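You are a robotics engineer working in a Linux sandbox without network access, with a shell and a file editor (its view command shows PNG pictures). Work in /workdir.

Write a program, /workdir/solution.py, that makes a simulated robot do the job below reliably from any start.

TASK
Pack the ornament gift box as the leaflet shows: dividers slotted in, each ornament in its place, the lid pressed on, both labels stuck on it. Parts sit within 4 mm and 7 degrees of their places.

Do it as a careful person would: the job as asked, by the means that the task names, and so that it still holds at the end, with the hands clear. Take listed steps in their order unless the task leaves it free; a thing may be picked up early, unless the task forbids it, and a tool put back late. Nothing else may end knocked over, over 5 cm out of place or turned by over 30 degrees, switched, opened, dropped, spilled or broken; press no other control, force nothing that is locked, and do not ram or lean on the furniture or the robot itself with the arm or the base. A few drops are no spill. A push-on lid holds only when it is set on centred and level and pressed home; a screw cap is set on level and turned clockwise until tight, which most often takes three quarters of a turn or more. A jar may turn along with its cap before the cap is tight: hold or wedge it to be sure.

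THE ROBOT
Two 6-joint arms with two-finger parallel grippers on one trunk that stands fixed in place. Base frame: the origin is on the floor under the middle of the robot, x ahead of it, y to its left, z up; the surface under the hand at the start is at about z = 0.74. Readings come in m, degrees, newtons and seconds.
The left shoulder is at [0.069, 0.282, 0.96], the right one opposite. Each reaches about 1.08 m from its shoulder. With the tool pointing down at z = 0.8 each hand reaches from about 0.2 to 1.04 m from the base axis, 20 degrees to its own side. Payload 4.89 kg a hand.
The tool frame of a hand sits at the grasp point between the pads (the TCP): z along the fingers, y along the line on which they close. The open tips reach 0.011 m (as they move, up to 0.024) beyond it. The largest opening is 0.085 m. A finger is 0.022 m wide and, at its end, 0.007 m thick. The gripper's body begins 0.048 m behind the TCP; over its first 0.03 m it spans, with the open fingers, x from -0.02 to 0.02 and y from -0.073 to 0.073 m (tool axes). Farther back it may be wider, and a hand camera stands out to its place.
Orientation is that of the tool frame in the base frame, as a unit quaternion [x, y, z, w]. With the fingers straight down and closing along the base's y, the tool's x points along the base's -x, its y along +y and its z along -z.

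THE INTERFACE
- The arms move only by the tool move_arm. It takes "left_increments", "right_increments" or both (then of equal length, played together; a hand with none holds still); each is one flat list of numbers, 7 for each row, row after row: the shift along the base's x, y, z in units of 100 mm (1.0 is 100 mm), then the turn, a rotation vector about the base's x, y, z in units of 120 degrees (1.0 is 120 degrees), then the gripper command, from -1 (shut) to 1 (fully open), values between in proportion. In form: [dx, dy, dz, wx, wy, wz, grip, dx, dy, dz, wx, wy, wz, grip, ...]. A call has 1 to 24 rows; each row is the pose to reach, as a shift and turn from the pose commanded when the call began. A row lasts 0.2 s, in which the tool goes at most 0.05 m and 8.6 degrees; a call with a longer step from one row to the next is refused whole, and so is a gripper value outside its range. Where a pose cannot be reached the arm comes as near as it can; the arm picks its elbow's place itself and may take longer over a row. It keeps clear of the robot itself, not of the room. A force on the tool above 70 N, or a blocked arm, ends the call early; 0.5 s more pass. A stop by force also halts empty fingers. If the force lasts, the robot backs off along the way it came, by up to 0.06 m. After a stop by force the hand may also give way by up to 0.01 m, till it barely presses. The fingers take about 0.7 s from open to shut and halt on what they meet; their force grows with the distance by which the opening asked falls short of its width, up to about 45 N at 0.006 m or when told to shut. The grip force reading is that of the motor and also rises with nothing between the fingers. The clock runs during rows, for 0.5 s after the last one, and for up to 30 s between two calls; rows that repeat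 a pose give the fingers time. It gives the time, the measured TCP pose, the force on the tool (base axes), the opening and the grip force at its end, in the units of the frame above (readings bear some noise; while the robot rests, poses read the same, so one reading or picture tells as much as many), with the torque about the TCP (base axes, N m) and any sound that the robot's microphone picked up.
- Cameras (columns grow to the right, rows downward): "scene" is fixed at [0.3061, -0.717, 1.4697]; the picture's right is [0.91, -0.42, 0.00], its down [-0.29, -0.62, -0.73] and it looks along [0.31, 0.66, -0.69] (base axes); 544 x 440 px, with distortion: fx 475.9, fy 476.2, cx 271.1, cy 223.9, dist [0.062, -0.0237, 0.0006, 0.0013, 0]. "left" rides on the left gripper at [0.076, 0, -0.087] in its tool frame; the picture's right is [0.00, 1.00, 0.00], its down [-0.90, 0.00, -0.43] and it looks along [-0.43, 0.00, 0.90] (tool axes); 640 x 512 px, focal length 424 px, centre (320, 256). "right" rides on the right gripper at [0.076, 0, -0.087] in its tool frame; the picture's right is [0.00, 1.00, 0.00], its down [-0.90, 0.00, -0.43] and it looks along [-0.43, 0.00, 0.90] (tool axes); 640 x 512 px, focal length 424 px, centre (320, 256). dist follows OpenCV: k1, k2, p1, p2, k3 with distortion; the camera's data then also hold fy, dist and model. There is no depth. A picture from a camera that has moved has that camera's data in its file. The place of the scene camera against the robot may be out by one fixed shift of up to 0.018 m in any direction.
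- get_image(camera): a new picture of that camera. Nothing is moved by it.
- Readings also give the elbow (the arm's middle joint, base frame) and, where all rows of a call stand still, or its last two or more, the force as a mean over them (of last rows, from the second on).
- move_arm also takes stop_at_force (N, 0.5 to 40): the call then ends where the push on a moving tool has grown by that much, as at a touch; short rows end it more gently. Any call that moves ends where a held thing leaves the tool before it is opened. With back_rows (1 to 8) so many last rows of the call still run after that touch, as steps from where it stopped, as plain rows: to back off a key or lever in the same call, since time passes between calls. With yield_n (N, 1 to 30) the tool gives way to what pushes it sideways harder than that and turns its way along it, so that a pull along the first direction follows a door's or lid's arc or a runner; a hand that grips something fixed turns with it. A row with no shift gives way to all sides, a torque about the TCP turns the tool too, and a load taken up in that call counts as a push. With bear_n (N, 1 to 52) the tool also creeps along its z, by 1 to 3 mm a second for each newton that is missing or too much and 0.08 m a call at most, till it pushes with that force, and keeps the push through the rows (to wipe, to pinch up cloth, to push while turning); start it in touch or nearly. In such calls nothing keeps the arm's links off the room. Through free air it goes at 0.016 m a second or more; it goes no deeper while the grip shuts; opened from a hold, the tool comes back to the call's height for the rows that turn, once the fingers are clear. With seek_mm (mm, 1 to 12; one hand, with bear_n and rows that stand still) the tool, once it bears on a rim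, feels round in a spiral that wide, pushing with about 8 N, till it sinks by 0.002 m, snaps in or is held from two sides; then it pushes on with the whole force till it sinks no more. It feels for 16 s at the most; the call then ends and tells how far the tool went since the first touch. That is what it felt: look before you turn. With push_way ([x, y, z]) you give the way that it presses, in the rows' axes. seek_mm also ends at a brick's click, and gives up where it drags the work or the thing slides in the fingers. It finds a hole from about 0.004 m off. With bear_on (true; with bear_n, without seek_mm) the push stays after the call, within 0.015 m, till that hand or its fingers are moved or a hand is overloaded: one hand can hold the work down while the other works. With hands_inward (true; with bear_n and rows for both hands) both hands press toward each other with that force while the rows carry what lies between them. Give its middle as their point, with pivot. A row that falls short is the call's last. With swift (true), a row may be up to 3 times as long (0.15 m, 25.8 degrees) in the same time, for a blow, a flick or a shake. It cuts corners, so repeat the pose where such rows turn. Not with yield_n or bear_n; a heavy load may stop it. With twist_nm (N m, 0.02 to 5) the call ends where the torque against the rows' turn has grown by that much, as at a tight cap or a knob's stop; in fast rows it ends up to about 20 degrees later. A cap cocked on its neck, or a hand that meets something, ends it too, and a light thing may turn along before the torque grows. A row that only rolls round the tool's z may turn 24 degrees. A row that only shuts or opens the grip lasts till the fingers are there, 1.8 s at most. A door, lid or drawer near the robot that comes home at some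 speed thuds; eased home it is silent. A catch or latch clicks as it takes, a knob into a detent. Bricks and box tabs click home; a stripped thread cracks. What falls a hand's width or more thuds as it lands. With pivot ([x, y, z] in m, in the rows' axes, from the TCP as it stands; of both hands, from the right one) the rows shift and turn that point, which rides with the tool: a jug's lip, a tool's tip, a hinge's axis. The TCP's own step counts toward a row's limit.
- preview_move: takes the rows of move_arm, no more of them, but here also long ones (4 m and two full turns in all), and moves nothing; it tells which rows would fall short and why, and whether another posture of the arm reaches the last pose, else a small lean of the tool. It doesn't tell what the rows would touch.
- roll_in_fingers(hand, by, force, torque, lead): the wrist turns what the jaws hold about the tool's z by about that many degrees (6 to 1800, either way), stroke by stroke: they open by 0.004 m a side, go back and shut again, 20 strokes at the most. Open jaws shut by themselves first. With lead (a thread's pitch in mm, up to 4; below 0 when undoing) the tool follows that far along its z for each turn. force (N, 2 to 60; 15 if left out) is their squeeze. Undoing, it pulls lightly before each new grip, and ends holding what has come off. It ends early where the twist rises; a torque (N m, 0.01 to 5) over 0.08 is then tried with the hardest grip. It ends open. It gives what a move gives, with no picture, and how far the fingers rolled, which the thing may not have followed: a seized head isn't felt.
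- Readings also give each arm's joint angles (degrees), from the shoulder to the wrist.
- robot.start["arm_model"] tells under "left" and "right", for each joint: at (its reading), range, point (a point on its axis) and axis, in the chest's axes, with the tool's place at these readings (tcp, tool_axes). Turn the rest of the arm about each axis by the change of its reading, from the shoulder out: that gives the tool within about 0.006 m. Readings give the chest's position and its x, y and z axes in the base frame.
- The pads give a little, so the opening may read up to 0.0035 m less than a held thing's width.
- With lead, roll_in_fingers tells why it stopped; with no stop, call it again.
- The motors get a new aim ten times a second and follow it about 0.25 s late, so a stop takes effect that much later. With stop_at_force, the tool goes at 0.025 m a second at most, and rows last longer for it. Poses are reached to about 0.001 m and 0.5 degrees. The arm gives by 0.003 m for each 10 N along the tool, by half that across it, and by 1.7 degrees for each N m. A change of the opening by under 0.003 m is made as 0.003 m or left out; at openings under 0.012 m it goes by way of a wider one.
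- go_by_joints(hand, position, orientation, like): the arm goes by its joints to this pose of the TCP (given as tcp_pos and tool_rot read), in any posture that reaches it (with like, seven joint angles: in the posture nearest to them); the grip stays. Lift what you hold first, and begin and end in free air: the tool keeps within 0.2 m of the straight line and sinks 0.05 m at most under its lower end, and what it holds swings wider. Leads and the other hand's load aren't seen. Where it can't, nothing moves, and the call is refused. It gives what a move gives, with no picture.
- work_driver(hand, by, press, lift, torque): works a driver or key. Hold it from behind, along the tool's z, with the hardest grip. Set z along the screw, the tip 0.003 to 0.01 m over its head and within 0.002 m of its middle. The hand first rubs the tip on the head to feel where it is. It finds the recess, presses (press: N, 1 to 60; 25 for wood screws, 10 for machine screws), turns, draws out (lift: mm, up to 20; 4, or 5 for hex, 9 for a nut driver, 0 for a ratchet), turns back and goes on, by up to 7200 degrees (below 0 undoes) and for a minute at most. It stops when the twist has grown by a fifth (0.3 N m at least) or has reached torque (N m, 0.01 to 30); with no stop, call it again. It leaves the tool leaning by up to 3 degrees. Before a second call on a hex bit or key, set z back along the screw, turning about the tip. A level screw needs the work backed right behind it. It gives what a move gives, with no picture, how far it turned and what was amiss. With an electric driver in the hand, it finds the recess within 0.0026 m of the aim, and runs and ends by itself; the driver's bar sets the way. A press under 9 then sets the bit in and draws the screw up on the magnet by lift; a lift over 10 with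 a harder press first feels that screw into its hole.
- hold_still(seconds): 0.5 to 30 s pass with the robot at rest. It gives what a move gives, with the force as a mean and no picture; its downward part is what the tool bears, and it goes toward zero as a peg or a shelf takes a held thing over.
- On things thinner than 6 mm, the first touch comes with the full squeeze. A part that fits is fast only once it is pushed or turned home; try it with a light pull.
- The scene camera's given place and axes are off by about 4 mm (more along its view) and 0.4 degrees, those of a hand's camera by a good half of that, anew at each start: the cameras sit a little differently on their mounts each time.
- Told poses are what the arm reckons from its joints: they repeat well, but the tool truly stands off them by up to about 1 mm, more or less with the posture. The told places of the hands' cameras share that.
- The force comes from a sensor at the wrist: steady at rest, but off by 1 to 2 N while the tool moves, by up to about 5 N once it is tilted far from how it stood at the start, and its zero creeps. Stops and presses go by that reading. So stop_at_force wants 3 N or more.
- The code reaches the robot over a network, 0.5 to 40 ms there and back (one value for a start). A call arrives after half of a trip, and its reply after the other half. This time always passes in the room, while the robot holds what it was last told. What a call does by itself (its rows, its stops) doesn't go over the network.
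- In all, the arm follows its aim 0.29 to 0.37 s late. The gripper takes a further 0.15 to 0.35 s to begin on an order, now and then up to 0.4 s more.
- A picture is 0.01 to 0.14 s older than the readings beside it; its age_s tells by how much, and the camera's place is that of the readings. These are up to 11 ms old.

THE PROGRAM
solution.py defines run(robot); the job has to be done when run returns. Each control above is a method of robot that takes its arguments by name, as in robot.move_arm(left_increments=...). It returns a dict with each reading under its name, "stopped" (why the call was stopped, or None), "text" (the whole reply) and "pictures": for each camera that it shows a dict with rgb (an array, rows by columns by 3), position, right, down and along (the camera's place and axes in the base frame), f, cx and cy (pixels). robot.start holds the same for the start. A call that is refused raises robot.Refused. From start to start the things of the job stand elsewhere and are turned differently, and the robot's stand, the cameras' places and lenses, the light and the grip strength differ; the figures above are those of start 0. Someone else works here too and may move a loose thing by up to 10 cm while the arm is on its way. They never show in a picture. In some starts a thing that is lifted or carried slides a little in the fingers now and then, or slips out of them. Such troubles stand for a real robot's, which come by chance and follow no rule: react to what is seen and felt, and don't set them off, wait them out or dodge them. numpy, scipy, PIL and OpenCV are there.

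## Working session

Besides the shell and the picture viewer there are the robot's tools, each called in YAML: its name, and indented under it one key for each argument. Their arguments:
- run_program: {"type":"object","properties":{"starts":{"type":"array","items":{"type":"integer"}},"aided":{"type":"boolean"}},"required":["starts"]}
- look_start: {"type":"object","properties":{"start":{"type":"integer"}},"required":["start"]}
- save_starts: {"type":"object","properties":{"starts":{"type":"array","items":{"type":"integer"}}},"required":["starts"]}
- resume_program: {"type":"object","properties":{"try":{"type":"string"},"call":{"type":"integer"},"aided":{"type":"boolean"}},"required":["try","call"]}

Start 0 reads:
time: 0.0
left_tcp_pos: [0.5137, 0.3131, 1.0309]
left_tool_rot: [0.001, 1.0, 0.0, 0.0]
left_ft_force: [0.0, 0.0, 0.0]
left_wrist_torque: [0.0, 0.0, 0.0]
left_gripper_width: 0.0853
left_grip_force: 0.0
left_joint angles: [-3.5, -4.0, 0.0, 110.5, 106.4, 90.0, -3.5]
left_elbow: [0.0311, 0.411, 1.3841]
right_tcp_pos: [0.5476, -0.1204, 1.0596]
right_tool_rot: [0.001, 1.0, 0.0, 0.001]
right_ft_force: [0.0, 0.0, 0.0]
right_wrist_torque: [0.0, 0.0, 0.0]
right_gripper_width: 0.0853
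right_grip_force: 0.0
right_joint angles: [18.0, 9.7, 0.0, 91.6, 101.4, 90.0, 18.1]
right_elbow: [0.126, -0.3909, 1.3791]
chest position: [0.0, -0.0001, 0.96]
chest axes: [[1.0, -0.0004, 0.0], [0.0004, 1.0, 0.0], [0.0, 0.0, 1.0]]
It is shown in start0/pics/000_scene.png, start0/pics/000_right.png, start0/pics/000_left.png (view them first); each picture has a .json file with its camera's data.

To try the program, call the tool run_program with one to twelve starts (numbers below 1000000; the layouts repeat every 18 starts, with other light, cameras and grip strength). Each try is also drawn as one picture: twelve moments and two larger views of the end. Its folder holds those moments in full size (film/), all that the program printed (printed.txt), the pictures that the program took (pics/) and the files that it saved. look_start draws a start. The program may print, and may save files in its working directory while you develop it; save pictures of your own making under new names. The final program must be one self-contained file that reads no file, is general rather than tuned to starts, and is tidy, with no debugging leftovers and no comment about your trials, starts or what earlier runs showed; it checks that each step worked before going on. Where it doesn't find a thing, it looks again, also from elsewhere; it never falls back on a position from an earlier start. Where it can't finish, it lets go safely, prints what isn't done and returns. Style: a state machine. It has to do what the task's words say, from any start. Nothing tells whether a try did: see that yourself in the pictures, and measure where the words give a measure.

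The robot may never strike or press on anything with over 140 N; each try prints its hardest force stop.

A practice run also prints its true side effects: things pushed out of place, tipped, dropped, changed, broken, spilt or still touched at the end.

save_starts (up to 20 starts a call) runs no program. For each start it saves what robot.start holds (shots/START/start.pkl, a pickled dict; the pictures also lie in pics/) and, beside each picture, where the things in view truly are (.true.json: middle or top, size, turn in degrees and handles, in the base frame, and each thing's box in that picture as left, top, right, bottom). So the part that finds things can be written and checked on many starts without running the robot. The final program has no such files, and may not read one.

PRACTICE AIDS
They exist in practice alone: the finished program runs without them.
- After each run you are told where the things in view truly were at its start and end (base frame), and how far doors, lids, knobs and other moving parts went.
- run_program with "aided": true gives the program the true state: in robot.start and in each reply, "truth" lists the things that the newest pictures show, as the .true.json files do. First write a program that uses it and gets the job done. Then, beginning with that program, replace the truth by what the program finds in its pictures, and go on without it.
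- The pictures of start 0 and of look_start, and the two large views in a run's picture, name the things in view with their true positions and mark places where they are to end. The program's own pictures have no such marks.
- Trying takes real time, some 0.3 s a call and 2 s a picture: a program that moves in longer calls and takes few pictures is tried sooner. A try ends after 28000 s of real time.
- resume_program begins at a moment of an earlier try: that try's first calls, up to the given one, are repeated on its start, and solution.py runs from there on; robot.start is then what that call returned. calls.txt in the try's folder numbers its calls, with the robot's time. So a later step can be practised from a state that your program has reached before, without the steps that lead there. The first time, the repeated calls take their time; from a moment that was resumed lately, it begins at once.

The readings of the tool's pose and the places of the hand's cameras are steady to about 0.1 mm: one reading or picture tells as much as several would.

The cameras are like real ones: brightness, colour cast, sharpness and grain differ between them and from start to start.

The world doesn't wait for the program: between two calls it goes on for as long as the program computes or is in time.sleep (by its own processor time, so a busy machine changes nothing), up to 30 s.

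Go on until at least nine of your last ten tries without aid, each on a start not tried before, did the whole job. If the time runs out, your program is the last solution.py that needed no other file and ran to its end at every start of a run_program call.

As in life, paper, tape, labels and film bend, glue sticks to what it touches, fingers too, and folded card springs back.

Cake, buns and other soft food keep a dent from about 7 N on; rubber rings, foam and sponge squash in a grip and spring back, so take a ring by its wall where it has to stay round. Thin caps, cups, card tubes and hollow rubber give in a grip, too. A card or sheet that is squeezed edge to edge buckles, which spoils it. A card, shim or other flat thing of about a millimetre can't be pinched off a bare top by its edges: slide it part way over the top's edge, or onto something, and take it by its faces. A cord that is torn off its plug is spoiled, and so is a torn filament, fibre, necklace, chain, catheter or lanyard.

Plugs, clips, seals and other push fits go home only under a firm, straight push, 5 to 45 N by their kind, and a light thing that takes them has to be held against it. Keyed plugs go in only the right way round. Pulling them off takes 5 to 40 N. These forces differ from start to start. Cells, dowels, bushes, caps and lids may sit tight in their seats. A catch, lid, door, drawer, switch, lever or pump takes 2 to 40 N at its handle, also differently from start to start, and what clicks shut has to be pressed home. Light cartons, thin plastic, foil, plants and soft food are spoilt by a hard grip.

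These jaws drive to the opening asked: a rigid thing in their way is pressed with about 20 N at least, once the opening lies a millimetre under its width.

```bash
cd /workdir; ls -laR . | head -50; cat start0/pics/*.json; nproc; python3 -c "import cv2, scipy, numpy; print(cv2.__version__, scipy.__version__, numpy.__version__)"; pip list 2>/dev/null
```

```text
.:
total 16
drwxr-xr-x  4 agent agent 4096 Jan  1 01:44 .
drwxr-xr-x 22 root  root  4096 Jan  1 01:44 ..
drwxr-xr-x  2 agent agent 4096 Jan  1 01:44 pics
drwxr-xr-x  3 agent agent 4096 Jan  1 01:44 start0

./pics:
total 8
drwxr-xr-x 2 agent agent 4096 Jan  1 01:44 .
drwxr-xr-x 4 agent agent 4096 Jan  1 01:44 ..

./start0:
total 12
drwxr-xr-x 3 agent agent 4096 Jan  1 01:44 .
drwxr-xr-x 4 agent agent 4096 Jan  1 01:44 ..
drwxr-xr-x 2 agent agent 4096 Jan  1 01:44 pics

./start0/pics:
total 1168
drwxr-xr-x 2 agent agent   4096 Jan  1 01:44 .
drwxr-xr-x 3 agent agent   4096 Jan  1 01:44 ..
-rw-r--r-- 1 agent agent    196 Jan  1  1970 000_left.json
-rw-r--r-- 1 agent agent 350645 Jan  1  1970 000_left.png
-rw-r--r-- 1 agent agent    193 Jan  1  1970 000_right.json
-rw-r--r-- 1 agent agent 447368 Jan  1  1970 000_right.png
-rw-r--r-- 1 agent agent    275 Jan  1  1970 000_scene.json
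-rw-r--r-- 1 agent agent 368666 Jan  1  1970 000_scene.png
{"position": [0.4384, 0.3136, 1.1182], "right": [0.0017, 1.0, 0.0007], "down": [0.9023, -0.0019, 0.4312], "along": [0.4312, -0.0002, -0.9023], "f": 424.5, "cx": 320.0, "cy": 256.0, "age_s": 0.045}{"position": [0.4712, -0.1196, 1.146], "right": [0.0018, 1.0, 0.0017], "down": [0.902, -0.0023, 0.4317], "along": [0.4317, 0.0008, -0.902], "f": 424.5, "cx": 320.0, "cy": 256.0, "age_s": 0.056}{"position": [0.3061, -0.717, 1.4697], "right": [0.9079, -0.4192, 0.0], "down": [-0.2872, -0.6221, -0.7284], "along": [0.3053, 0.6613, -0.6852], "f": 475.9, "cx": 271.1, "cy": 223.9, "fy": 476.2, "dist": [0.062, -0.0237, 0.0006, 0.0013, 0], "model": "radial", "age_s": 0.054}2
4.12.0 1.16.1 2.3.5
```

View /workdir/start0/pics/000_scene.png

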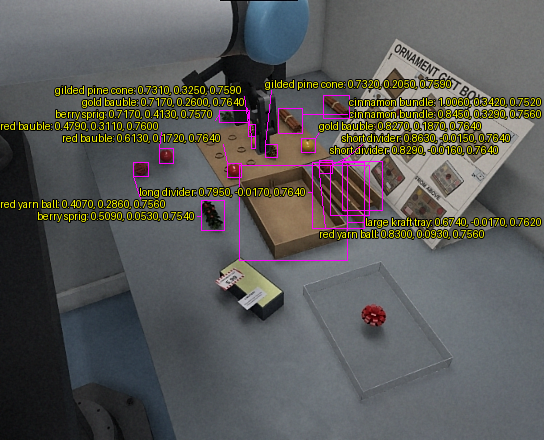

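View /workdir/start0/pics/000_right.png

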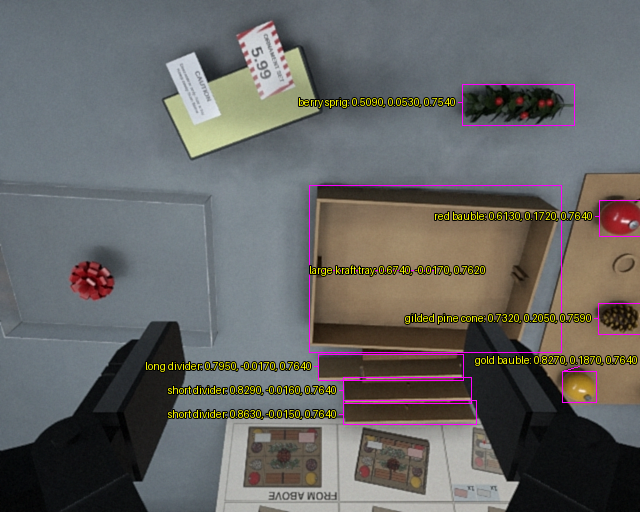

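View /workdir/start0/pics/000_left.png

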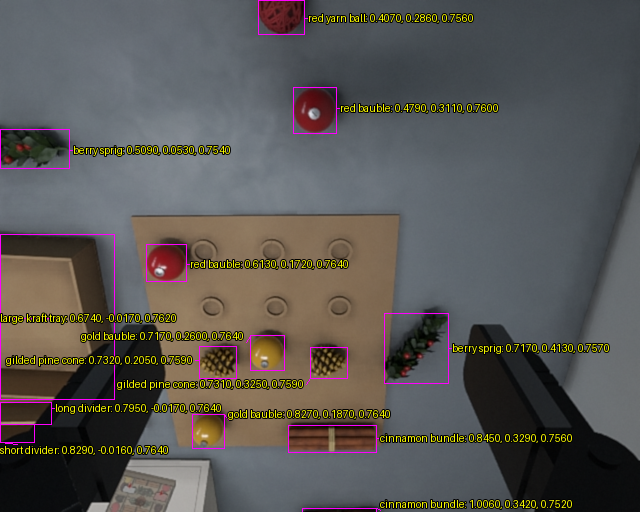

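save_starts:
  starts: [0,1,2,3,4,5,6,7,8,9,10,11,12,13,14,15,16,17]

```text
shots/0: start.pkl, pics/000_scene.true.json, pics/000_right.true.json, pics/000_left.true.json
shots/1: start.pkl, pics/000_scene.true.json, pics/000_right.true.json, pics/000_left.true.json
shots/2: start.pkl, pics/000_scene.true.json, pics/000_right.true.json, pics/000_left.true.json
shots/3: start.pkl, pics/000_scene.true.json, pics/000_right.true.json, pics/000_left.true.json
shots/4: start.pkl, pics/000_scene.true.json, pics/000_right.true.json, pics/000_left.true.json
shots/5: start.pkl, pics/000_scene.true.json, pics/000_right.true.json, pics/000_left.true.json
shots/6: start.pkl, pics/000_scene.true.json, pics/000_right.true.json, pics/000_left.true.json
shots/7: start.pkl, pics/000_scene.true.json, pics/000_right.true.json, pics/000_left.true.json
shots/8: start.pkl, pics/000_scene.true.json, pics/000_right.true.json, pics/000_left.true.json
shots/9: start.pkl, pics/000_scene.true.json, pics/000_right.true.json, pics/000_left.true.json
shots/10: start.pkl, pics/000_scene.true.json, pics/000_right.true.json, pics/000_left.true.json
shots/11: start.pkl, pics/000_scene.true.json, pics/000_right.true.json, pics/000_left.true.json
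shots/12: start.pkl, pics/000_scene.true.json, pics/000_right.true.json, pics/000_left.true.json
shots/13: start.pkl, pics/000_scene.true.json, pics/000_right.true.json, pics/000_left.true.json
shots/14: start.pkl, pics/000_scene.true.json, pics/000_right.true.json, pics/000_left.true.json
shots/15: start.pkl, pics/000_scene.true.json, pics/000_right.true.json, pics/000_left.true.json
shots/16: start.pkl, pics/000_scene.true.json, pics/000_right.true.json, pics/000_left.true.json
shots/17: start.pkl, pics/000_scene.true.json, pics/000_right.true.json, pics/000_left.true.json
```

look_start:
  start: 1

```text
time: 0.0
left_tcp_pos: [0.6173, 0.3182, 1.0259]
left_tool_rot: [0.0, 1.0, -0.001, 0.0]
left_ft_force: [0.0, 0.0, 0.0]
left_wrist_torque: [0.0, 0.0, 0.0]
left_gripper_width: 0.0852
left_grip_force: 0.1
left_joint angles: [-3.4, 10.0, 0.0, 96.4, 106.4, 89.9, -3.4]
left_elbow: [0.134, 0.4169, 1.3791]
right_tcp_pos: [0.6817, -0.27, 1.0334]
right_tool_rot: [0.0, 1.0, 0.0, 0.0]
right_ft_force: [0.0, 0.0, 0.0]
right_wrist_torque: [0.0, 0.0, 0.0]
right_gripper_width: 0.0852
right_grip_force: 0.0
right_joint angles: [1.5, 19.6, 0.0, 82.9, 102.6, 90.0, 1.5]
right_elbow: [0.202, -0.409, 1.3601]
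chest position: [0.0, -0.0, 0.9599]
chest axes: [[1.0, -0.0004, 0.0], [0.0004, 1.0, 0.0], [0.0, 0.0, 1.0]]
pictures: runs/002_start1/pics/000_scene.png, runs/002_start1/pics/000_right.png, runs/002_start1/pics/000_left.png
```

```bash
cd /workdir; ls shots/0 shots/0/pics; cat shots/0/pics/000_scene.true.json; echo; cat shots/0/pics/000_right.true.json; echo; python3 -c "
import pickle
d=pickle.load(open('shots/0/start.pkl','rb'))
for k,v in d.items():
    if k=='pictures':
        for c,p in v.items(): print(c,{a:(b.shape if a=='rgb' else b) for a,b in p.items()})
    else: print(k,v)
"
```

```text
shots/0:
pics
start.pkl

shots/0/pics:
000_left.json
000_left.png
000_left.true.json
000_right.json
000_right.png
000_right.true.json
000_scene.json
000_scene.png
000_scene.true.json
{"time_s": 0.0, "things": [{"name": "large kraft tray", "centre": [0.674, -0.017, 0.762], "size": [0.224, 0.164, 0.044], "yaw": -93.0, "tilt": 0, "foot_top_z": [0.74, 0.784], "box": [239, 165, 347, 260]}, {"name": "long divider", "centre": [0.795, -0.017, 0.764], "size": [0.216, 0.003, 0.036], "yaw": -89.0, "tilt": 0, "foot_top_z": [0.746, 0.782], "box": [312, 162, 364, 228]}, {"name": "short divider", "centre": [0.829, -0.016, 0.764], "size": [0.156, 0.003, 0.036], "yaw": -89.0, "tilt": 0, "foot_top_z": [0.746, 0.782], "box": [330, 165, 369, 215]}, {"name": "short divider", "centre": [0.863, -0.015, 0.764], "size": [0.156, 0.003, 0.036], "yaw": -89.0, "tilt": 0, "foot_top_z": [0.746, 0.782], "box": [342, 161, 382, 210]}, {"name": "red bauble", "centre": [0.613, 0.172, 0.764], "size": [0.035, 0.035, 0.04], "yaw": 70.0, "tilt": 0, "foot_top_z": [0.744, 0.784], "box": [227, 163, 241, 177]}, {"name": "red bauble", "centre": [0.479, 0.311, 0.76], "size": [0.035, 0.035, 0.04], "yaw": 46.0, "tilt": 0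, "foot_top_z": [0.74, 0.78], "box": [159, 148, 173, 163]}, {"name": "gold bauble", "centre": [0.717, 0.26, 0.764], "size": [0.035, 0.035, 0.04], "yaw": -2.0, "tilt": 0, "foot_top_z": [0.744, 0.784], "box": [251, 136, 255, 148]}, {"name": "gold bauble", "centre": [0.827, 0.187, 0.764], "size": [0.035, 0.035, 0.04], "yaw": -169.0, "tilt": 0, "foot_top_z": [0.744, 0.784], "box": [301, 138, 315, 152]}, {"name": "red yarn ball", "centre": [0.83, 0.093, 0.756], "size": [0.034, 0.034, 0.034], "yaw": 101.0, "tilt": 137, "foot_top_z": [0.729, 0.783], "box": [319, 160, 332, 173]}, {"name": "red yarn ball", "centre": [0.407, 0.286, 0.756], "size": [0.034, 0.034, 0.034], "yaw": -175.0, "tilt": 16, "foot_top_z": [0.733, 0.779], "box": [133, 162, 148, 176]}, {"name": "gilded pine cone", "centre": [0.731, 0.325, 0.759], "size": [0.032, 0.032, 0.038], "yaw": -180.0, "tilt": 90, "foot_top_z": [0.738, 0.78], "box": [248, 124, 255, 136]}, {"name": "gilded pine cone", "centre": [0.732, 0.205, 0.759], "size": [0.032, 0.032, 0.038], "yaw": 0.0, "tilt": 90, "foot_top_z": [0.738, 0.78], "box": [265, 144, 277, 157]}, {"name": "berry sprig", "centre": [0.717, 0.413, 0.757], "size": [0.032, 0.102, 0.029], "yaw": 57.0, "tilt": 4, "foot_top_z": [0.739, 0.774], "box": [219, 110, 249, 122]}, {"name": "cinnamon bundle", "centre": [0.845, 0.329, 0.756], "size": [0.1, 0.028, 0.024], "yaw": -90.0, "tilt": 0, "foot_top_z": [0.744, 0.768], "box": [278, 108, 302, 133]}, {"name": "berry sprig", "centre": [0.509, 0.053, 0.754], "size": [0.032, 0.102, 0.029], "yaw": 179.0, "tilt": 0, "foot_top_z": [0.74, 0.769], "box": [201, 200, 224, 230]}, {"name": "cinnamon bundle", "centre": [1.006, 0.342, 0.752], "size": [0.1, 0.028, 0.024], "yaw": -86.0, "tilt": 0, "foot_top_z": [0.74, 0.764], "box": [323, 95, 349, 118]}]}
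{"time_s": 0.0, "things": [{"name": "large kraft tray", "centre": [0.674, -0.017, 0.762], "size": [0.224, 0.164, 0.044], "yaw": -93.0, "tilt": 0, "foot_top_z": [0.74, 0.784], "box": [309, 185, 561, 352]}, {"name": "long divider", "centre": [0.795, -0.017, 0.764], "size": [0.216, 0.003, 0.036], "yaw": -89.0, "tilt": 0, "foot_top_z": [0.746, 0.782], "box": [318, 354, 463, 380]}, {"name": "short divider", "centre": [0.829, -0.016, 0.764], "size": [0.156, 0.003, 0.036], "yaw": -89.0, "tilt": 0, "foot_top_z": [0.746, 0.782], "box": [343, 377, 471, 403]}, {"name": "short divider", "centre": [0.863, -0.015, 0.764], "size": [0.156, 0.003, 0.036], "yaw": -89.0, "tilt": 0, "foot_top_z": [0.746, 0.782], "box": [343, 400, 476, 424]}, {"name": "red bauble", "centre": [0.613, 0.172, 0.764], "size": [0.035, 0.035, 0.04], "yaw": 70.0, "tilt": 0, "foot_top_z": [0.744, 0.784], "box": [599, 200, 640, 236]}, {"name": "red bauble", "centre": [0.479, 0.311, 0.76], "size": [0.035, 0.035, 0.04], "yaw": 46.0, "tilt": 0, "foot_top_z": [0.74, 0.78]}, {"name": "gold bauble", "centre": [0.717, 0.26, 0.764], "size": [0.035, 0.035, 0.04], "yaw": -2.0, "tilt": 0, "foot_top_z": [0.744, 0.784]}, {"name": "gold bauble", "centre": [0.827, 0.187, 0.764], "size": [0.035, 0.035, 0.04], "yaw": -169.0, "tilt": 0, "foot_top_z": [0.744, 0.784], "box": [562, 371, 596, 402]}, {"name": "red yarn ball", "centre": [0.83, 0.093, 0.756], "size": [0.034, 0.034, 0.034], "yaw": 101.0, "tilt": 137, "foot_top_z": [0.729, 0.783]}, {"name": "red yarn ball", "centre": [0.407, 0.286, 0.756], "size": [0.034, 0.034, 0.034], "yaw": -175.0, "tilt": 16, "foot_top_z": [0.733, 0.779]}, {"name": "gilded pine cone", "centre": [0.731, 0.325, 0.759], "size": [0.032, 0.032, 0.038], "yaw": -180.0, "tilt": 90, "foot_top_z": [0.738, 0.78]}, {"name":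 "gilded pine cone", "centre": [0.732, 0.205, 0.759], "size": [0.032, 0.032, 0.038], "yaw": 0.0, "tilt": 90, "foot_top_z": [0.738, 0.78], "box": [598, 303, 640, 334]}, {"name": "berry sprig", "centre": [0.717, 0.413, 0.757], "size": [0.032, 0.102, 0.029], "yaw": 57.0, "tilt": 4, "foot_top_z": [0.739, 0.774]}, {"name": "cinnamon bundle", "centre": [0.845, 0.329, 0.756], "size": [0.1, 0.028, 0.024], "yaw": -90.0, "tilt": 0, "foot_top_z": [0.744, 0.768]}, {"name": "berry sprig", "centre": [0.509, 0.053, 0.754], "size": [0.032, 0.102, 0.029], "yaw": 179.0, "tilt": 0, "foot_top_z": [0.74, 0.769], "box": [462, 84, 574, 125]}, {"name": "cinnamon bundle", "centre": [1.006, 0.342, 0.752], "size": [0.1, 0.028, 0.024], "yaw": -86.0, "tilt": 0, "foot_top_z": [0.74, 0.764]}]}
stopped None
text time: 0.0
left_tcp_pos: [0.5137, 0.3131, 1.0309]
left_tool_rot: [0.001, 1.0, 0.0, 0.0]
left_ft_force: [0.0, 0.0, 0.0]
left_wrist_torque: [0.0, 0.0, 0.0]
left_gripper_width: 0.0853
left_grip_force: 0.0
left_joint angles: [-3.5, -4.0, 0.0, 110.5, 106.4, 90.0, -3.5]
left_elbow: [0.0311, 0.411, 1.3841]
right_tcp_pos: [0.5476, -0.1204, 1.0596]
right_tool_rot: [0.001, 1.0, 0.0, 0.001]
right_ft_force: [0.0, 0.0, 0.0]
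right_wrist_torque: [0.0, 0.0, 0.0]
right_gripper_width: 0.0853
right_grip_force: 0.0
right_joint angles: [18.0, 9.7, 0.0, 91.6, 101.4, 90.0, 18.1]
right_elbow: [0.126, -0.3909, 1.3791]
chest position: [0.0, -0.0001, 0.96]
chest axes: [[1.0, -0.0004, 0.0], [0.0004, 1.0, 0.0], [0.0, 0.0, 1.0]]
time 0.0
left_tcp_pos [0.5137, 0.3131, 1.0309]
left_tool_rot [0.001, 1.0, 0.0, 0.0]
left_ft_force [0.0, 0.0, 0.0]
left_wrist_torque [0.0, 0.0, 0.0]
left_gripper_width 0.0853
left_grip_force 0.0
left_joint angles [-3.5, -4.0, 0.0, 110.5, 106.4, 90.0, -3.5]
left_elbow [0.0311, 0.411, 1.3841]
right_tcp_pos [0.5476, -0.1204, 1.0596]
right_tool_rot [0.001, 1.0, 0.0, 0.001]
right_ft_force [0.0, 0.0, 0.0]
right_wrist_torque [0.0, 0.0, 0.0]
right_gripper_width 0.0853
right_grip_force 0.0
right_joint angles [18.0, 9.7, 0.0, 91.6, 101.4, 90.0, 18.1]
right_elbow [0.126, -0.3909, 1.3791]
chest position [0.0, -0.0001, 0.96]
chest axes [[1.0, -0.0004, 0.0], [0.0004, 1.0, 0.0], [0.0, 0.0, 1.0]]
scene {'position': array([ 0.3061, -0.717 ,  1.4697]), 'right': array([ 0.9079, -0.4192,  0.    ]), 'down': array([-0.2872, -0.6221, -0.7284]), 'along': array([ 0.3053,  0.6613, -0.6852]), 'f': 475.9, 'cx': 271.1, 'cy': 223.9, 'fy': 476.2, 'dist': array([ 0.062 , -0.0237,  0.0006,  0.0013,  0.    ]), 'model': 'radial', 'age_s': 0.054, 'rgb': (440, 544, 3)}
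right {'position': array([ 0.4712, -0.1196,  1.146 ]), 'right': array([0.0018, 1.    , 0.0017]), 'down': array([ 0.902 , -0.0023,  0.4317]), 'along': array([ 4.317e-01,  8.000e-04, -9.020e-01]), 'f': 424.5, 'cx': 320.0, 'cy': 256.0, 'age_s': 0.056, 'rgb': (512, 640, 3)}
left {'position': array([0.4384, 0.3136, 1.1182]), 'right': array([1.7e-03, 1.0e+00, 7.0e-04]), 'down': array([ 0.9023, -0.0019,  0.4312]), 'along': array([ 4.312e-01, -2.000e-04, -9.023e-01]), 'f': 424.5, 'cx': 320.0, 'cy': 256.0, 'age_s': 0.045, 'rgb': (512, 640, 3)}
arm_model {'left': {'at': [-3.5, -4.04, 0.0, 110.47, 106.45, 90.0, -3.55], 'range': [[-170.0, 170.0], [-95.0, 112.0], [0.0, 0.0], [2.0, 164.0], [-66.0, 273.0], [-170.0, 170.0], [-175.0, 175.0]], 'point': [[0.06, 0.42, 0.0], [0.0684, 0.2823, 0.0], [0.0684, 0.2823, 0.0], [0.0306, 0.4112, 0.4239], [0.4058, 0.4341, 0.313], [0.4136, 0.3073, 0.313], [0.5134, 0.3134, 0.2131]], 'axis': [[0.0, 0.0, -1.0], [-0.061, 0.9981, 0.0], [0.0, 0.0, 0.0], [-0.061, 0.9981, 0.0], [0.061, -0.9981, 0.0], [0.9981, 0.061, 0.0002], [-0.0002, 0.0, 1.0]], 'slides': [False, False, False, False, False, False, False], 'tcp': [0.5134, 0.3134, 0.071], 'tool_axes': [[-1.0, 0.0009, -0.0002], [0.0009, 1.0, 0.0], [0.0002, 0.0, -1.0]]}, 'right': {'at': [18.04, 9.73, 0.0, 91.64, 101.44, 89.98, 18.08], 'range': [[-170.0, 170.0], [-95.0, 112.0], [0.0, 0.0], [2.0, 164.0], [-66.0, 273.0], [-170.0, 170.0], [-175.0, 175.0]], 'point': [[0.06, -0.42, 0.0], [0.0173, -0.2888, 0.0], [0.0173, -0.2888, 0.0], [0.1262, -0.3911, 0.4189], [0.4916, -0.2721, 0.3416], [0.4522, -0.1513, 0.3416], [0.5474, -0.1203, 0.2417]], 'axis': [[0.0, 0.0, 1.0], [-0.3097, 0.9508, 0.0], [0.0, 0.0, 0.0], [-0.3097, 0.9508, 0.0], [0.3097, -0.9508, 0.0], [-0.9508, -0.3097, -0.0011], [0.0009, 0.0008, -1.0]], 'slides': [False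, False, False, False, False, False, False], 'tcp': [0.5475, -0.1202, 0.0996], 'tool_axes': [[-1.0, 0.0007, -0.0009], [0.0007, 1.0, 0.0008], [0.0009, 0.0008, -1.0]]}}
```

View /workdir/runs/002_start1/pics/000_scene.png

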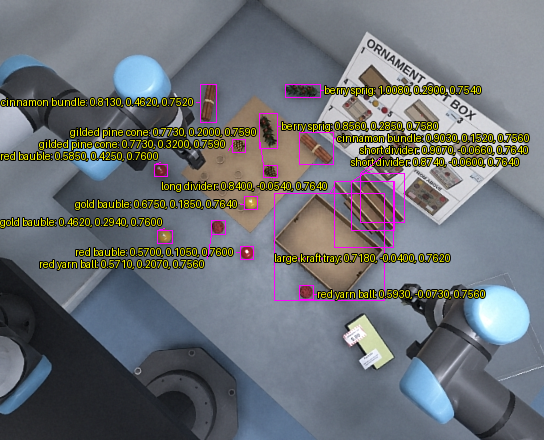

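```bash
cd /workdir; mkdir -p tmp; cat > tools_m.py <<'E'
import pickle, numpy as np, cv2, json
def load(s): return pickle.load(open(f'shots/{s}/start.pkl','rb'))
def truth(s):
    T={}
    for c in ['scene','left','right']:
        for t in json.load(open(f'shots/{s}/pics/000_{c}.true.json'))['things']:
            T[(t['name'],tuple(t['centre']))]=t
    return list(T.values())
E
python3 -c "
from tools_m import *
for k in range(3):
    ims=[]
    for s in range(6*k,6*k+6):
        im=load(s)['pictures']['scene']['rgb'][:,:,::-1].copy()
        im=cv2.resize(im,(544,440))
        cv2.putText(im,str(s),(5,30),0,1,(0,255,255),2)
        ims.append(im)
    cv2.imwrite(f'tmp/m{k}.png',np.vstack([np.hstack(ims[:3]),np.hstack(ims[3:])]))
for s in range(18):
    d=load(s)
    print('---',s,d['pictures']['scene']['position'],d['pictures']['scene']['rgb'].shape,d['pictures']['left']['f'],d['pictures']['right']['f'],d['left_tcp_pos'],d['right_tcp_pos'], d['chest position'])
    T=truth(s)
    print(len(T),[(t['name'],t['centre'],t['size'],t['yaw']) for t in T if 'tray' in t['name'] or 'divider' in t['name']])
    print(sorted(set(t['name'] for t in T)))
"
```

```text
--- 0 [ 0.3061 -0.717   1.4697] (440, 544, 3) 424.5 424.5 [0.5137, 0.3131, 1.0309] [0.5476, -0.1204, 1.0596] [0.0, -0.0001, 0.96]
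16 [('large kraft tray', [0.674, -0.017, 0.762], [0.224, 0.164, 0.044], -93.0), ('long divider', [0.795, -0.017, 0.764], [0.216, 0.003, 0.036], -89.0), ('short divider', [0.829, -0.016, 0.764], [0.156, 0.003, 0.036], -89.0), ('short divider', [0.863, -0.015, 0.764], [0.156, 0.003, 0.036], -89.0)]
['berry sprig', 'cinnamon bundle', 'gilded pine cone', 'gold bauble', 'large kraft tray', 'long divider', 'red bauble', 'red yarn ball', 'short divider']
--- 1 [ 0.4729 -0.0474  1.9383] (440, 544, 3) 424.5 424.5 [0.6173, 0.3182, 1.0259] [0.6817, -0.27, 1.0334] [0.0, -0.0, 0.9599]
16 [('large kraft tray', [0.718, -0.04, 0.762], [0.224, 0.164, 0.044], -91.0), ('long divider', [0.84, -0.054, 0.764], [0.216, 0.003, 0.036], -100.0), ('short divider', [0.874, -0.06, 0.764], [0.156, 0.003, 0.036], -100.0), ('short divider', [0.907, -0.066, 0.764], [0.156, 0.003, 0.036], -100.0)]
['berry sprig', 'cinnamon bundle', 'gilded pine cone', 'gold bauble', 'large kraft tray', 'long divider', 'red bauble', 'red yarn ball', 'short divider']
--- 2 [ 0.2403 -0.0758  1.8436] (440, 544, 3) 424.5 424.5 [0.5286, 0.3378, 1.0897] [0.6485, -0.1581, 0.9906] [-0.0001, 0.0001, 0.96]
16 [('large kraft tray', [0.46, 0.019, 0.762], [0.224, 0.164, 0.044], 175.0), ('long divider', [0.673, -0.016, 0.764], [0.216, 0.003, 0.036], -73.0), ('short divider', [0.705, -0.006, 0.764], [0.156, 0.003, 0.036], -73.0), ('short divider', [0.738, 0.003, 0.764], [0.156, 0.003, 0.036], -73.0)]
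['berry sprig', 'cinnamon bundle', 'gilded pine cone', 'gold bauble', 'large kraft tray', 'long divider', 'red bauble', 'red yarn ball', 'short divider']
--- 3 [0.2493 0.1095 1.8696] (440, 544, 3) 424.5 424.5 [0.496, 0.3757, 0.9847] [0.6023, -0.1216, 1.0278] [0.0001, -0.0, 0.96]
16 [('large kraft tray', [0.437, -0.062, 0.762], [0.224, 0.164, 0.044], 95.0), ('long divider', [0.659, -0.07, 0.764], [0.216, 0.003, 0.036], -90.0), ('short divider', [0.693, -0.07, 0.764], [0.156, 0.003, 0.036], -90.0), ('short divider', [0.727, -0.07, 0.764], [0.156, 0.003, 0.036], -90.0)]
['berry sprig', 'cinnamon bundle', 'gilded pine cone', 'gold bauble', 'large kraft tray', 'long divider', 'red bauble', 'red yarn ball', 'short divider']
--- 4 [0.5291 0.0043 1.9192] (440, 544, 3) 424.5 424.5 [0.4583, 0.3223, 1.046] [0.5422, -0.1418, 1.0513] [-0.0, -0.0003, 0.9598]
16 [('large kraft tray', [0.58, -0.016, 0.762], [0.224, 0.164, 0.044], -130.0), ('long divider', [0.894, -0.064, 0.764], [0.216, 0.003, 0.036], -90.0), ('short divider', [0.928, -0.064, 0.764], [0.156, 0.003, 0.036], -90.0), ('short divider', [0.962, -0.064, 0.764], [0.156, 0.003, 0.036], -90.0)]
['berry sprig', 'cinnamon bundle', 'gilded pine cone', 'gold bauble', 'large kraft tray', 'long divider', 'red bauble', 'red yarn ball', 'short divider']
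--- 5 [ 0.4228 -0.7674  1.5314] (440, 544, 3) 424.5 424.5 [0.5349, 0.3509, 0.9994] [0.5553, -0.0756, 1.0368] [0.0, -0.0001, 0.9601]
16 [('large kraft tray', [0.637, -0.036, 0.762], [0.224, 0.164, 0.044], 127.0), ('long divider', [0.893, -0.009, 0.764], [0.216, 0.003, 0.036], -87.0), ('short divider', [0.927, -0.008, 0.764], [0.156, 0.003, 0.036], -87.0), ('short divider', [0.961, -0.006, 0.764], [0.156, 0.003, 0.036], -87.0)]
['berry sprig', 'cinnamon bundle', 'gilded pine cone', 'gold bauble', 'large kraft tray', 'long divider', 'red bauble', 'red yarn ball', 'short divider']
--- 6 [ 0.2644 -0.7072  1.4258] (440, 544, 3) 424.5 424.5 [0.6076, 0.4219, 1.062] [0.6859, -0.1773, 1.0083] [0.0, -0.0001, 0.9599]
16 [('large kraft tray', [0.63, -0.041, 0.762], [0.224, 0.164, 0.044], -10.0), ('long divider', [0.838, -0.016, 0.764], [0.216, 0.003, 0.036], -90.0), ('short divider', [0.872, -0.016, 0.764], [0.156, 0.003, 0.036], -90.0), ('short divider', [0.906, -0.016, 0.764], [0.156, 0.003, 0.036], -90.0)]
['berry sprig', 'cinnamon bundle', 'gilded pine cone', 'gold bauble', 'large kraft tray', 'long divider', 'red bauble', 'red yarn ball', 'short divider']
--- 7 [ 0.2533 -0.3234  2.1372] (440, 544, 3) 424.5 424.5 [0.5497, 0.3219, 1.0022] [0.5995, -0.1422, 0.999] [0.0001, -0.0001, 0.96]
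16 [('large kraft tray', [0.67, 0.025, 0.762], [0.224, 0.164, 0.044], -90.0), ('long divider', [0.794, 0.014, 0.764], [0.216, 0.003, 0.036], -95.0), ('short divider', [0.828, 0.011, 0.764], [0.156, 0.003, 0.036], -95.0), ('short divider', [0.862, 0.009, 0.764], [0.156, 0.003, 0.036], -95.0)]
['berry sprig', 'cinnamon bundle', 'gilded pine cone', 'gold bauble', 'large kraft tray', 'long divider', 'red bauble', 'red yarn ball', 'short divider']
--- 8 [0.4123 0.1101 1.8528] (440, 544, 3) 424.5 424.5 [0.6497, 0.4225, 1.0102] [0.6298, -0.2177, 0.9972] [0.0001, 0.0001, 0.9598]
16 [('large kraft tray', [0.662, -0.011, 0.762], [0.224, 0.164, 0.044], 5.0), ('long divider', [0.829, -0.058, 0.764], [0.216, 0.003, 0.036], -79.0), ('short divider', [0.862, -0.052, 0.764], [0.156, 0.003, 0.036], -79.0), ('short divider', [0.896, -0.045, 0.764], [0.156, 0.003, 0.036], -79.0)]
['berry sprig', 'cinnamon bundle', 'gilded pine cone', 'gold bauble', 'large kraft tray', 'long divider', 'red bauble', 'red yarn ball', 'short divider']
--- 9 [ 0.3376 -0.183   1.8543] (440, 544, 3) 424.5 424.5 [0.6191, 0.2758, 1.0265] [0.5347, -0.1681, 1.0] [0.0001, -0.0, 0.96]
16 [('large kraft tray', [0.579, -0.052, 0.762], [0.224, 0.164, 0.044], 3.0), ('long divider', [0.774, -0.123, 0.764], [0.216, 0.003, 0.036], -108.0), ('short divider', [0.806, -0.133, 0.764], [0.156, 0.003, 0.036], -108.0), ('short divider', [0.839, -0.143, 0.764], [0.156, 0.003, 0.036], -108.0)]
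['berry sprig', 'cinnamon bundle', 'gilded pine cone', 'gold bauble', 'large kraft tray', 'long divider', 'red bauble', 'red yarn ball', 'short divider']
--- 10 [0.3182 0.3304 2.2059] (440, 544, 3) 424.5 424.5 [0.6524, 0.4747, 1.0409] [0.6367, -0.1548, 0.9911] [0.0001, 0.0001, 0.9599]
16 [('large kraft tray', [0.525, -0.004, 0.762], [0.224, 0.164, 0.044], 124.0), ('long divider', [0.814, 0.046, 0.764], [0.216, 0.003, 0.036], -111.0), ('short divider', [0.846, 0.034, 0.764], [0.156, 0.003, 0.036], -111.0), ('short divider', [0.878, 0.022, 0.764], [0.156, 0.003, 0.036], -111.0)]
['berry sprig', 'cinnamon bundle', 'gilded pine cone', 'gold bauble', 'large kraft tray', 'long divider', 'red bauble', 'red yarn ball', 'short divider']
--- 11 [ 0.0399 -0.1949  2.1089] (440, 544, 3) 424.5 424.5 [0.5617, 0.2222, 1.0229] [0.5851, -0.2735, 0.9995] [0.0002, 0.0002, 0.9602]
16 [('large kraft tray', [0.426, -0.063, 0.762], [0.224, 0.164, 0.044], 175.0), ('long divider', [0.667, -0.069, 0.764], [0.216, 0.003, 0.036], -70.0), ('short divider', [0.699, -0.058, 0.764], [0.156, 0.003, 0.036], -70.0), ('short divider', [0.731, -0.046, 0.764], [0.156, 0.003, 0.036], -70.0)]
['berry sprig', 'cinnamon bundle', 'gilded pine cone', 'gold bauble', 'large kraft tray', 'long divider', 'red bauble', 'red yarn ball', 'short divider']
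--- 12 [ 0.167  -0.6936  1.5305] (440, 544, 3) 424.5 424.5 [0.5024, 0.328, 0.9946] [0.6257, -0.2593, 1.0915] [0.0, 0.0001, 0.9598]
16 [('large kraft tray', [0.553, -0.073, 0.762], [0.224, 0.164, 0.044], 82.0), ('long divider', [0.753, -0.077, 0.764], [0.216, 0.003, 0.036], -57.0), ('short divider', [0.781, -0.059, 0.764], [0.156, 0.003, 0.036], -57.0), ('short divider', [0.81, -0.04, 0.764], [0.156, 0.003, 0.036], -57.0)]
['berry sprig', 'cinnamon bundle', 'gilded pine cone', 'gold bauble', 'large kraft tray', 'long divider', 'red bauble', 'red yarn ball', 'short divider']
--- 13 [-0.0882 -0.8108  2.1696] (440, 544, 3) 424.5 424.5 [0.5456, 0.4006, 1.0885] [0.557, -0.0656, 1.0639] [0.0001, 0.0, 0.96]
16 [('large kraft tray', [0.621, 0.005, 0.762], [0.224, 0.164, 0.044], 77.0), ('long divider', [0.78, 0.03, 0.764], [0.216, 0.003, 0.036], -106.0), ('short divider', [0.813, 0.02, 0.764], [0.156, 0.003, 0.036], -106.0), ('short divider', [0.846, 0.011, 0.764], [0.156, 0.003, 0.036], -106.0)]
['berry sprig', 'cinnamon bundle', 'gilded pine cone', 'gold bauble', 'large kraft tray', 'long divider', 'red bauble', 'red yarn ball', 'short divider']
--- 14 [ 0.4507 -0.8527  1.4664] (440, 544, 3) 424.5 424.5 [0.6528, 0.429, 1.0579] [0.5381, -0.1583, 1.0297] [0.0, 0.0001, 0.96]
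16 [('large kraft tray', [0.606, -0.061, 0.762], [0.224, 0.164, 0.044], 110.0), ('long divider', [0.848, -0.025, 0.764], [0.216, 0.003, 0.036], -90.0), ('short divider', [0.882, -0.025, 0.764], [0.156, 0.003, 0.036], -90.0), ('short divider', [0.916, -0.025, 0.764], [0.156, 0.003, 0.036], -90.0)]
['berry sprig', 'cinnamon bundle', 'gilded pine cone', 'gold bauble', 'large kraft tray', 'long divider', 'red bauble', 'red yarn ball', 'short divider']
--- 15 [ 0.0357 -0.9771  2.2684] (440, 544, 3) 424.5 424.5 [0.5775, 0.2593, 1.0516] [0.5762, -0.2147, 1.02] [0.0001, 0.0001, 0.96]
16 [('large kraft tray', [0.439, -0.077, 0.762], [0.224, 0.164, 0.044], -38.0), ('long divider', [0.659, -0.115, 0.764], [0.216, 0.003, 0.036], -108.0), ('short divider', [0.691, -0.126, 0.764], [0.156, 0.003, 0.036], -108.0), ('short divider', [0.724, -0.136, 0.764], [0.156, 0.003, 0.036], -108.0)]
['berry sprig', 'cinnamon bundle', 'gilded pine cone', 'gold bauble', 'large kraft tray', 'long divider', 'red bauble', 'red yarn ball', 'short divider']
--- 16 [ 0.2569 -0.6665  1.4372] (440, 544, 3) 424.5 424.5 [0.5237, 0.4467, 1.0555] [0.5585, -0.0468, 1.0178] [-0.0, 0.0001, 0.9601]
16 [('large kraft tray', [0.394, 0.053, 0.762], [0.224, 0.164, 0.044], -7.0), ('long divider', [0.697, 0.093, 0.764], [0.216, 0.003, 0.036], -89.0), ('short divider', [0.731, 0.094, 0.764], [0.156, 0.003, 0.036], -89.0), ('short divider', [0.765, 0.095, 0.764], [0.156, 0.003, 0.036], -89.0)]
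['berry sprig', 'cinnamon bundle', 'gilded pine cone', 'gold bauble', 'large kraft tray', 'long divider', 'red bauble', 'red yarn ball', 'short divider']
--- 17 [0.3164 0.038  1.7746] (440, 544, 3) 424.5 424.5 [0.5232, 0.2983, 1.0621] [0.5508, -0.1056, 1.0008] [0.0, -0.0, 0.9598]
16 [('large kraft tray', [0.579, -0.003, 0.762], [0.224, 0.164, 0.044], 167.0), ('long divider', [0.848, -0.025, 0.764], [0.216, 0.003, 0.036], -90.0), ('short divider', [0.882, -0.025, 0.764], [0.156, 0.003, 0.036], -90.0), ('short divider', [0.916, -0.025, 0.764], [0.156, 0.003, 0.036], -90.0)]
['berry sprig', 'cinnamon bundle', 'gilded pine cone', 'gold bauble', 'large kraft tray', 'long divider', 'red bauble', 'red yarn ball', 'short divider']
```

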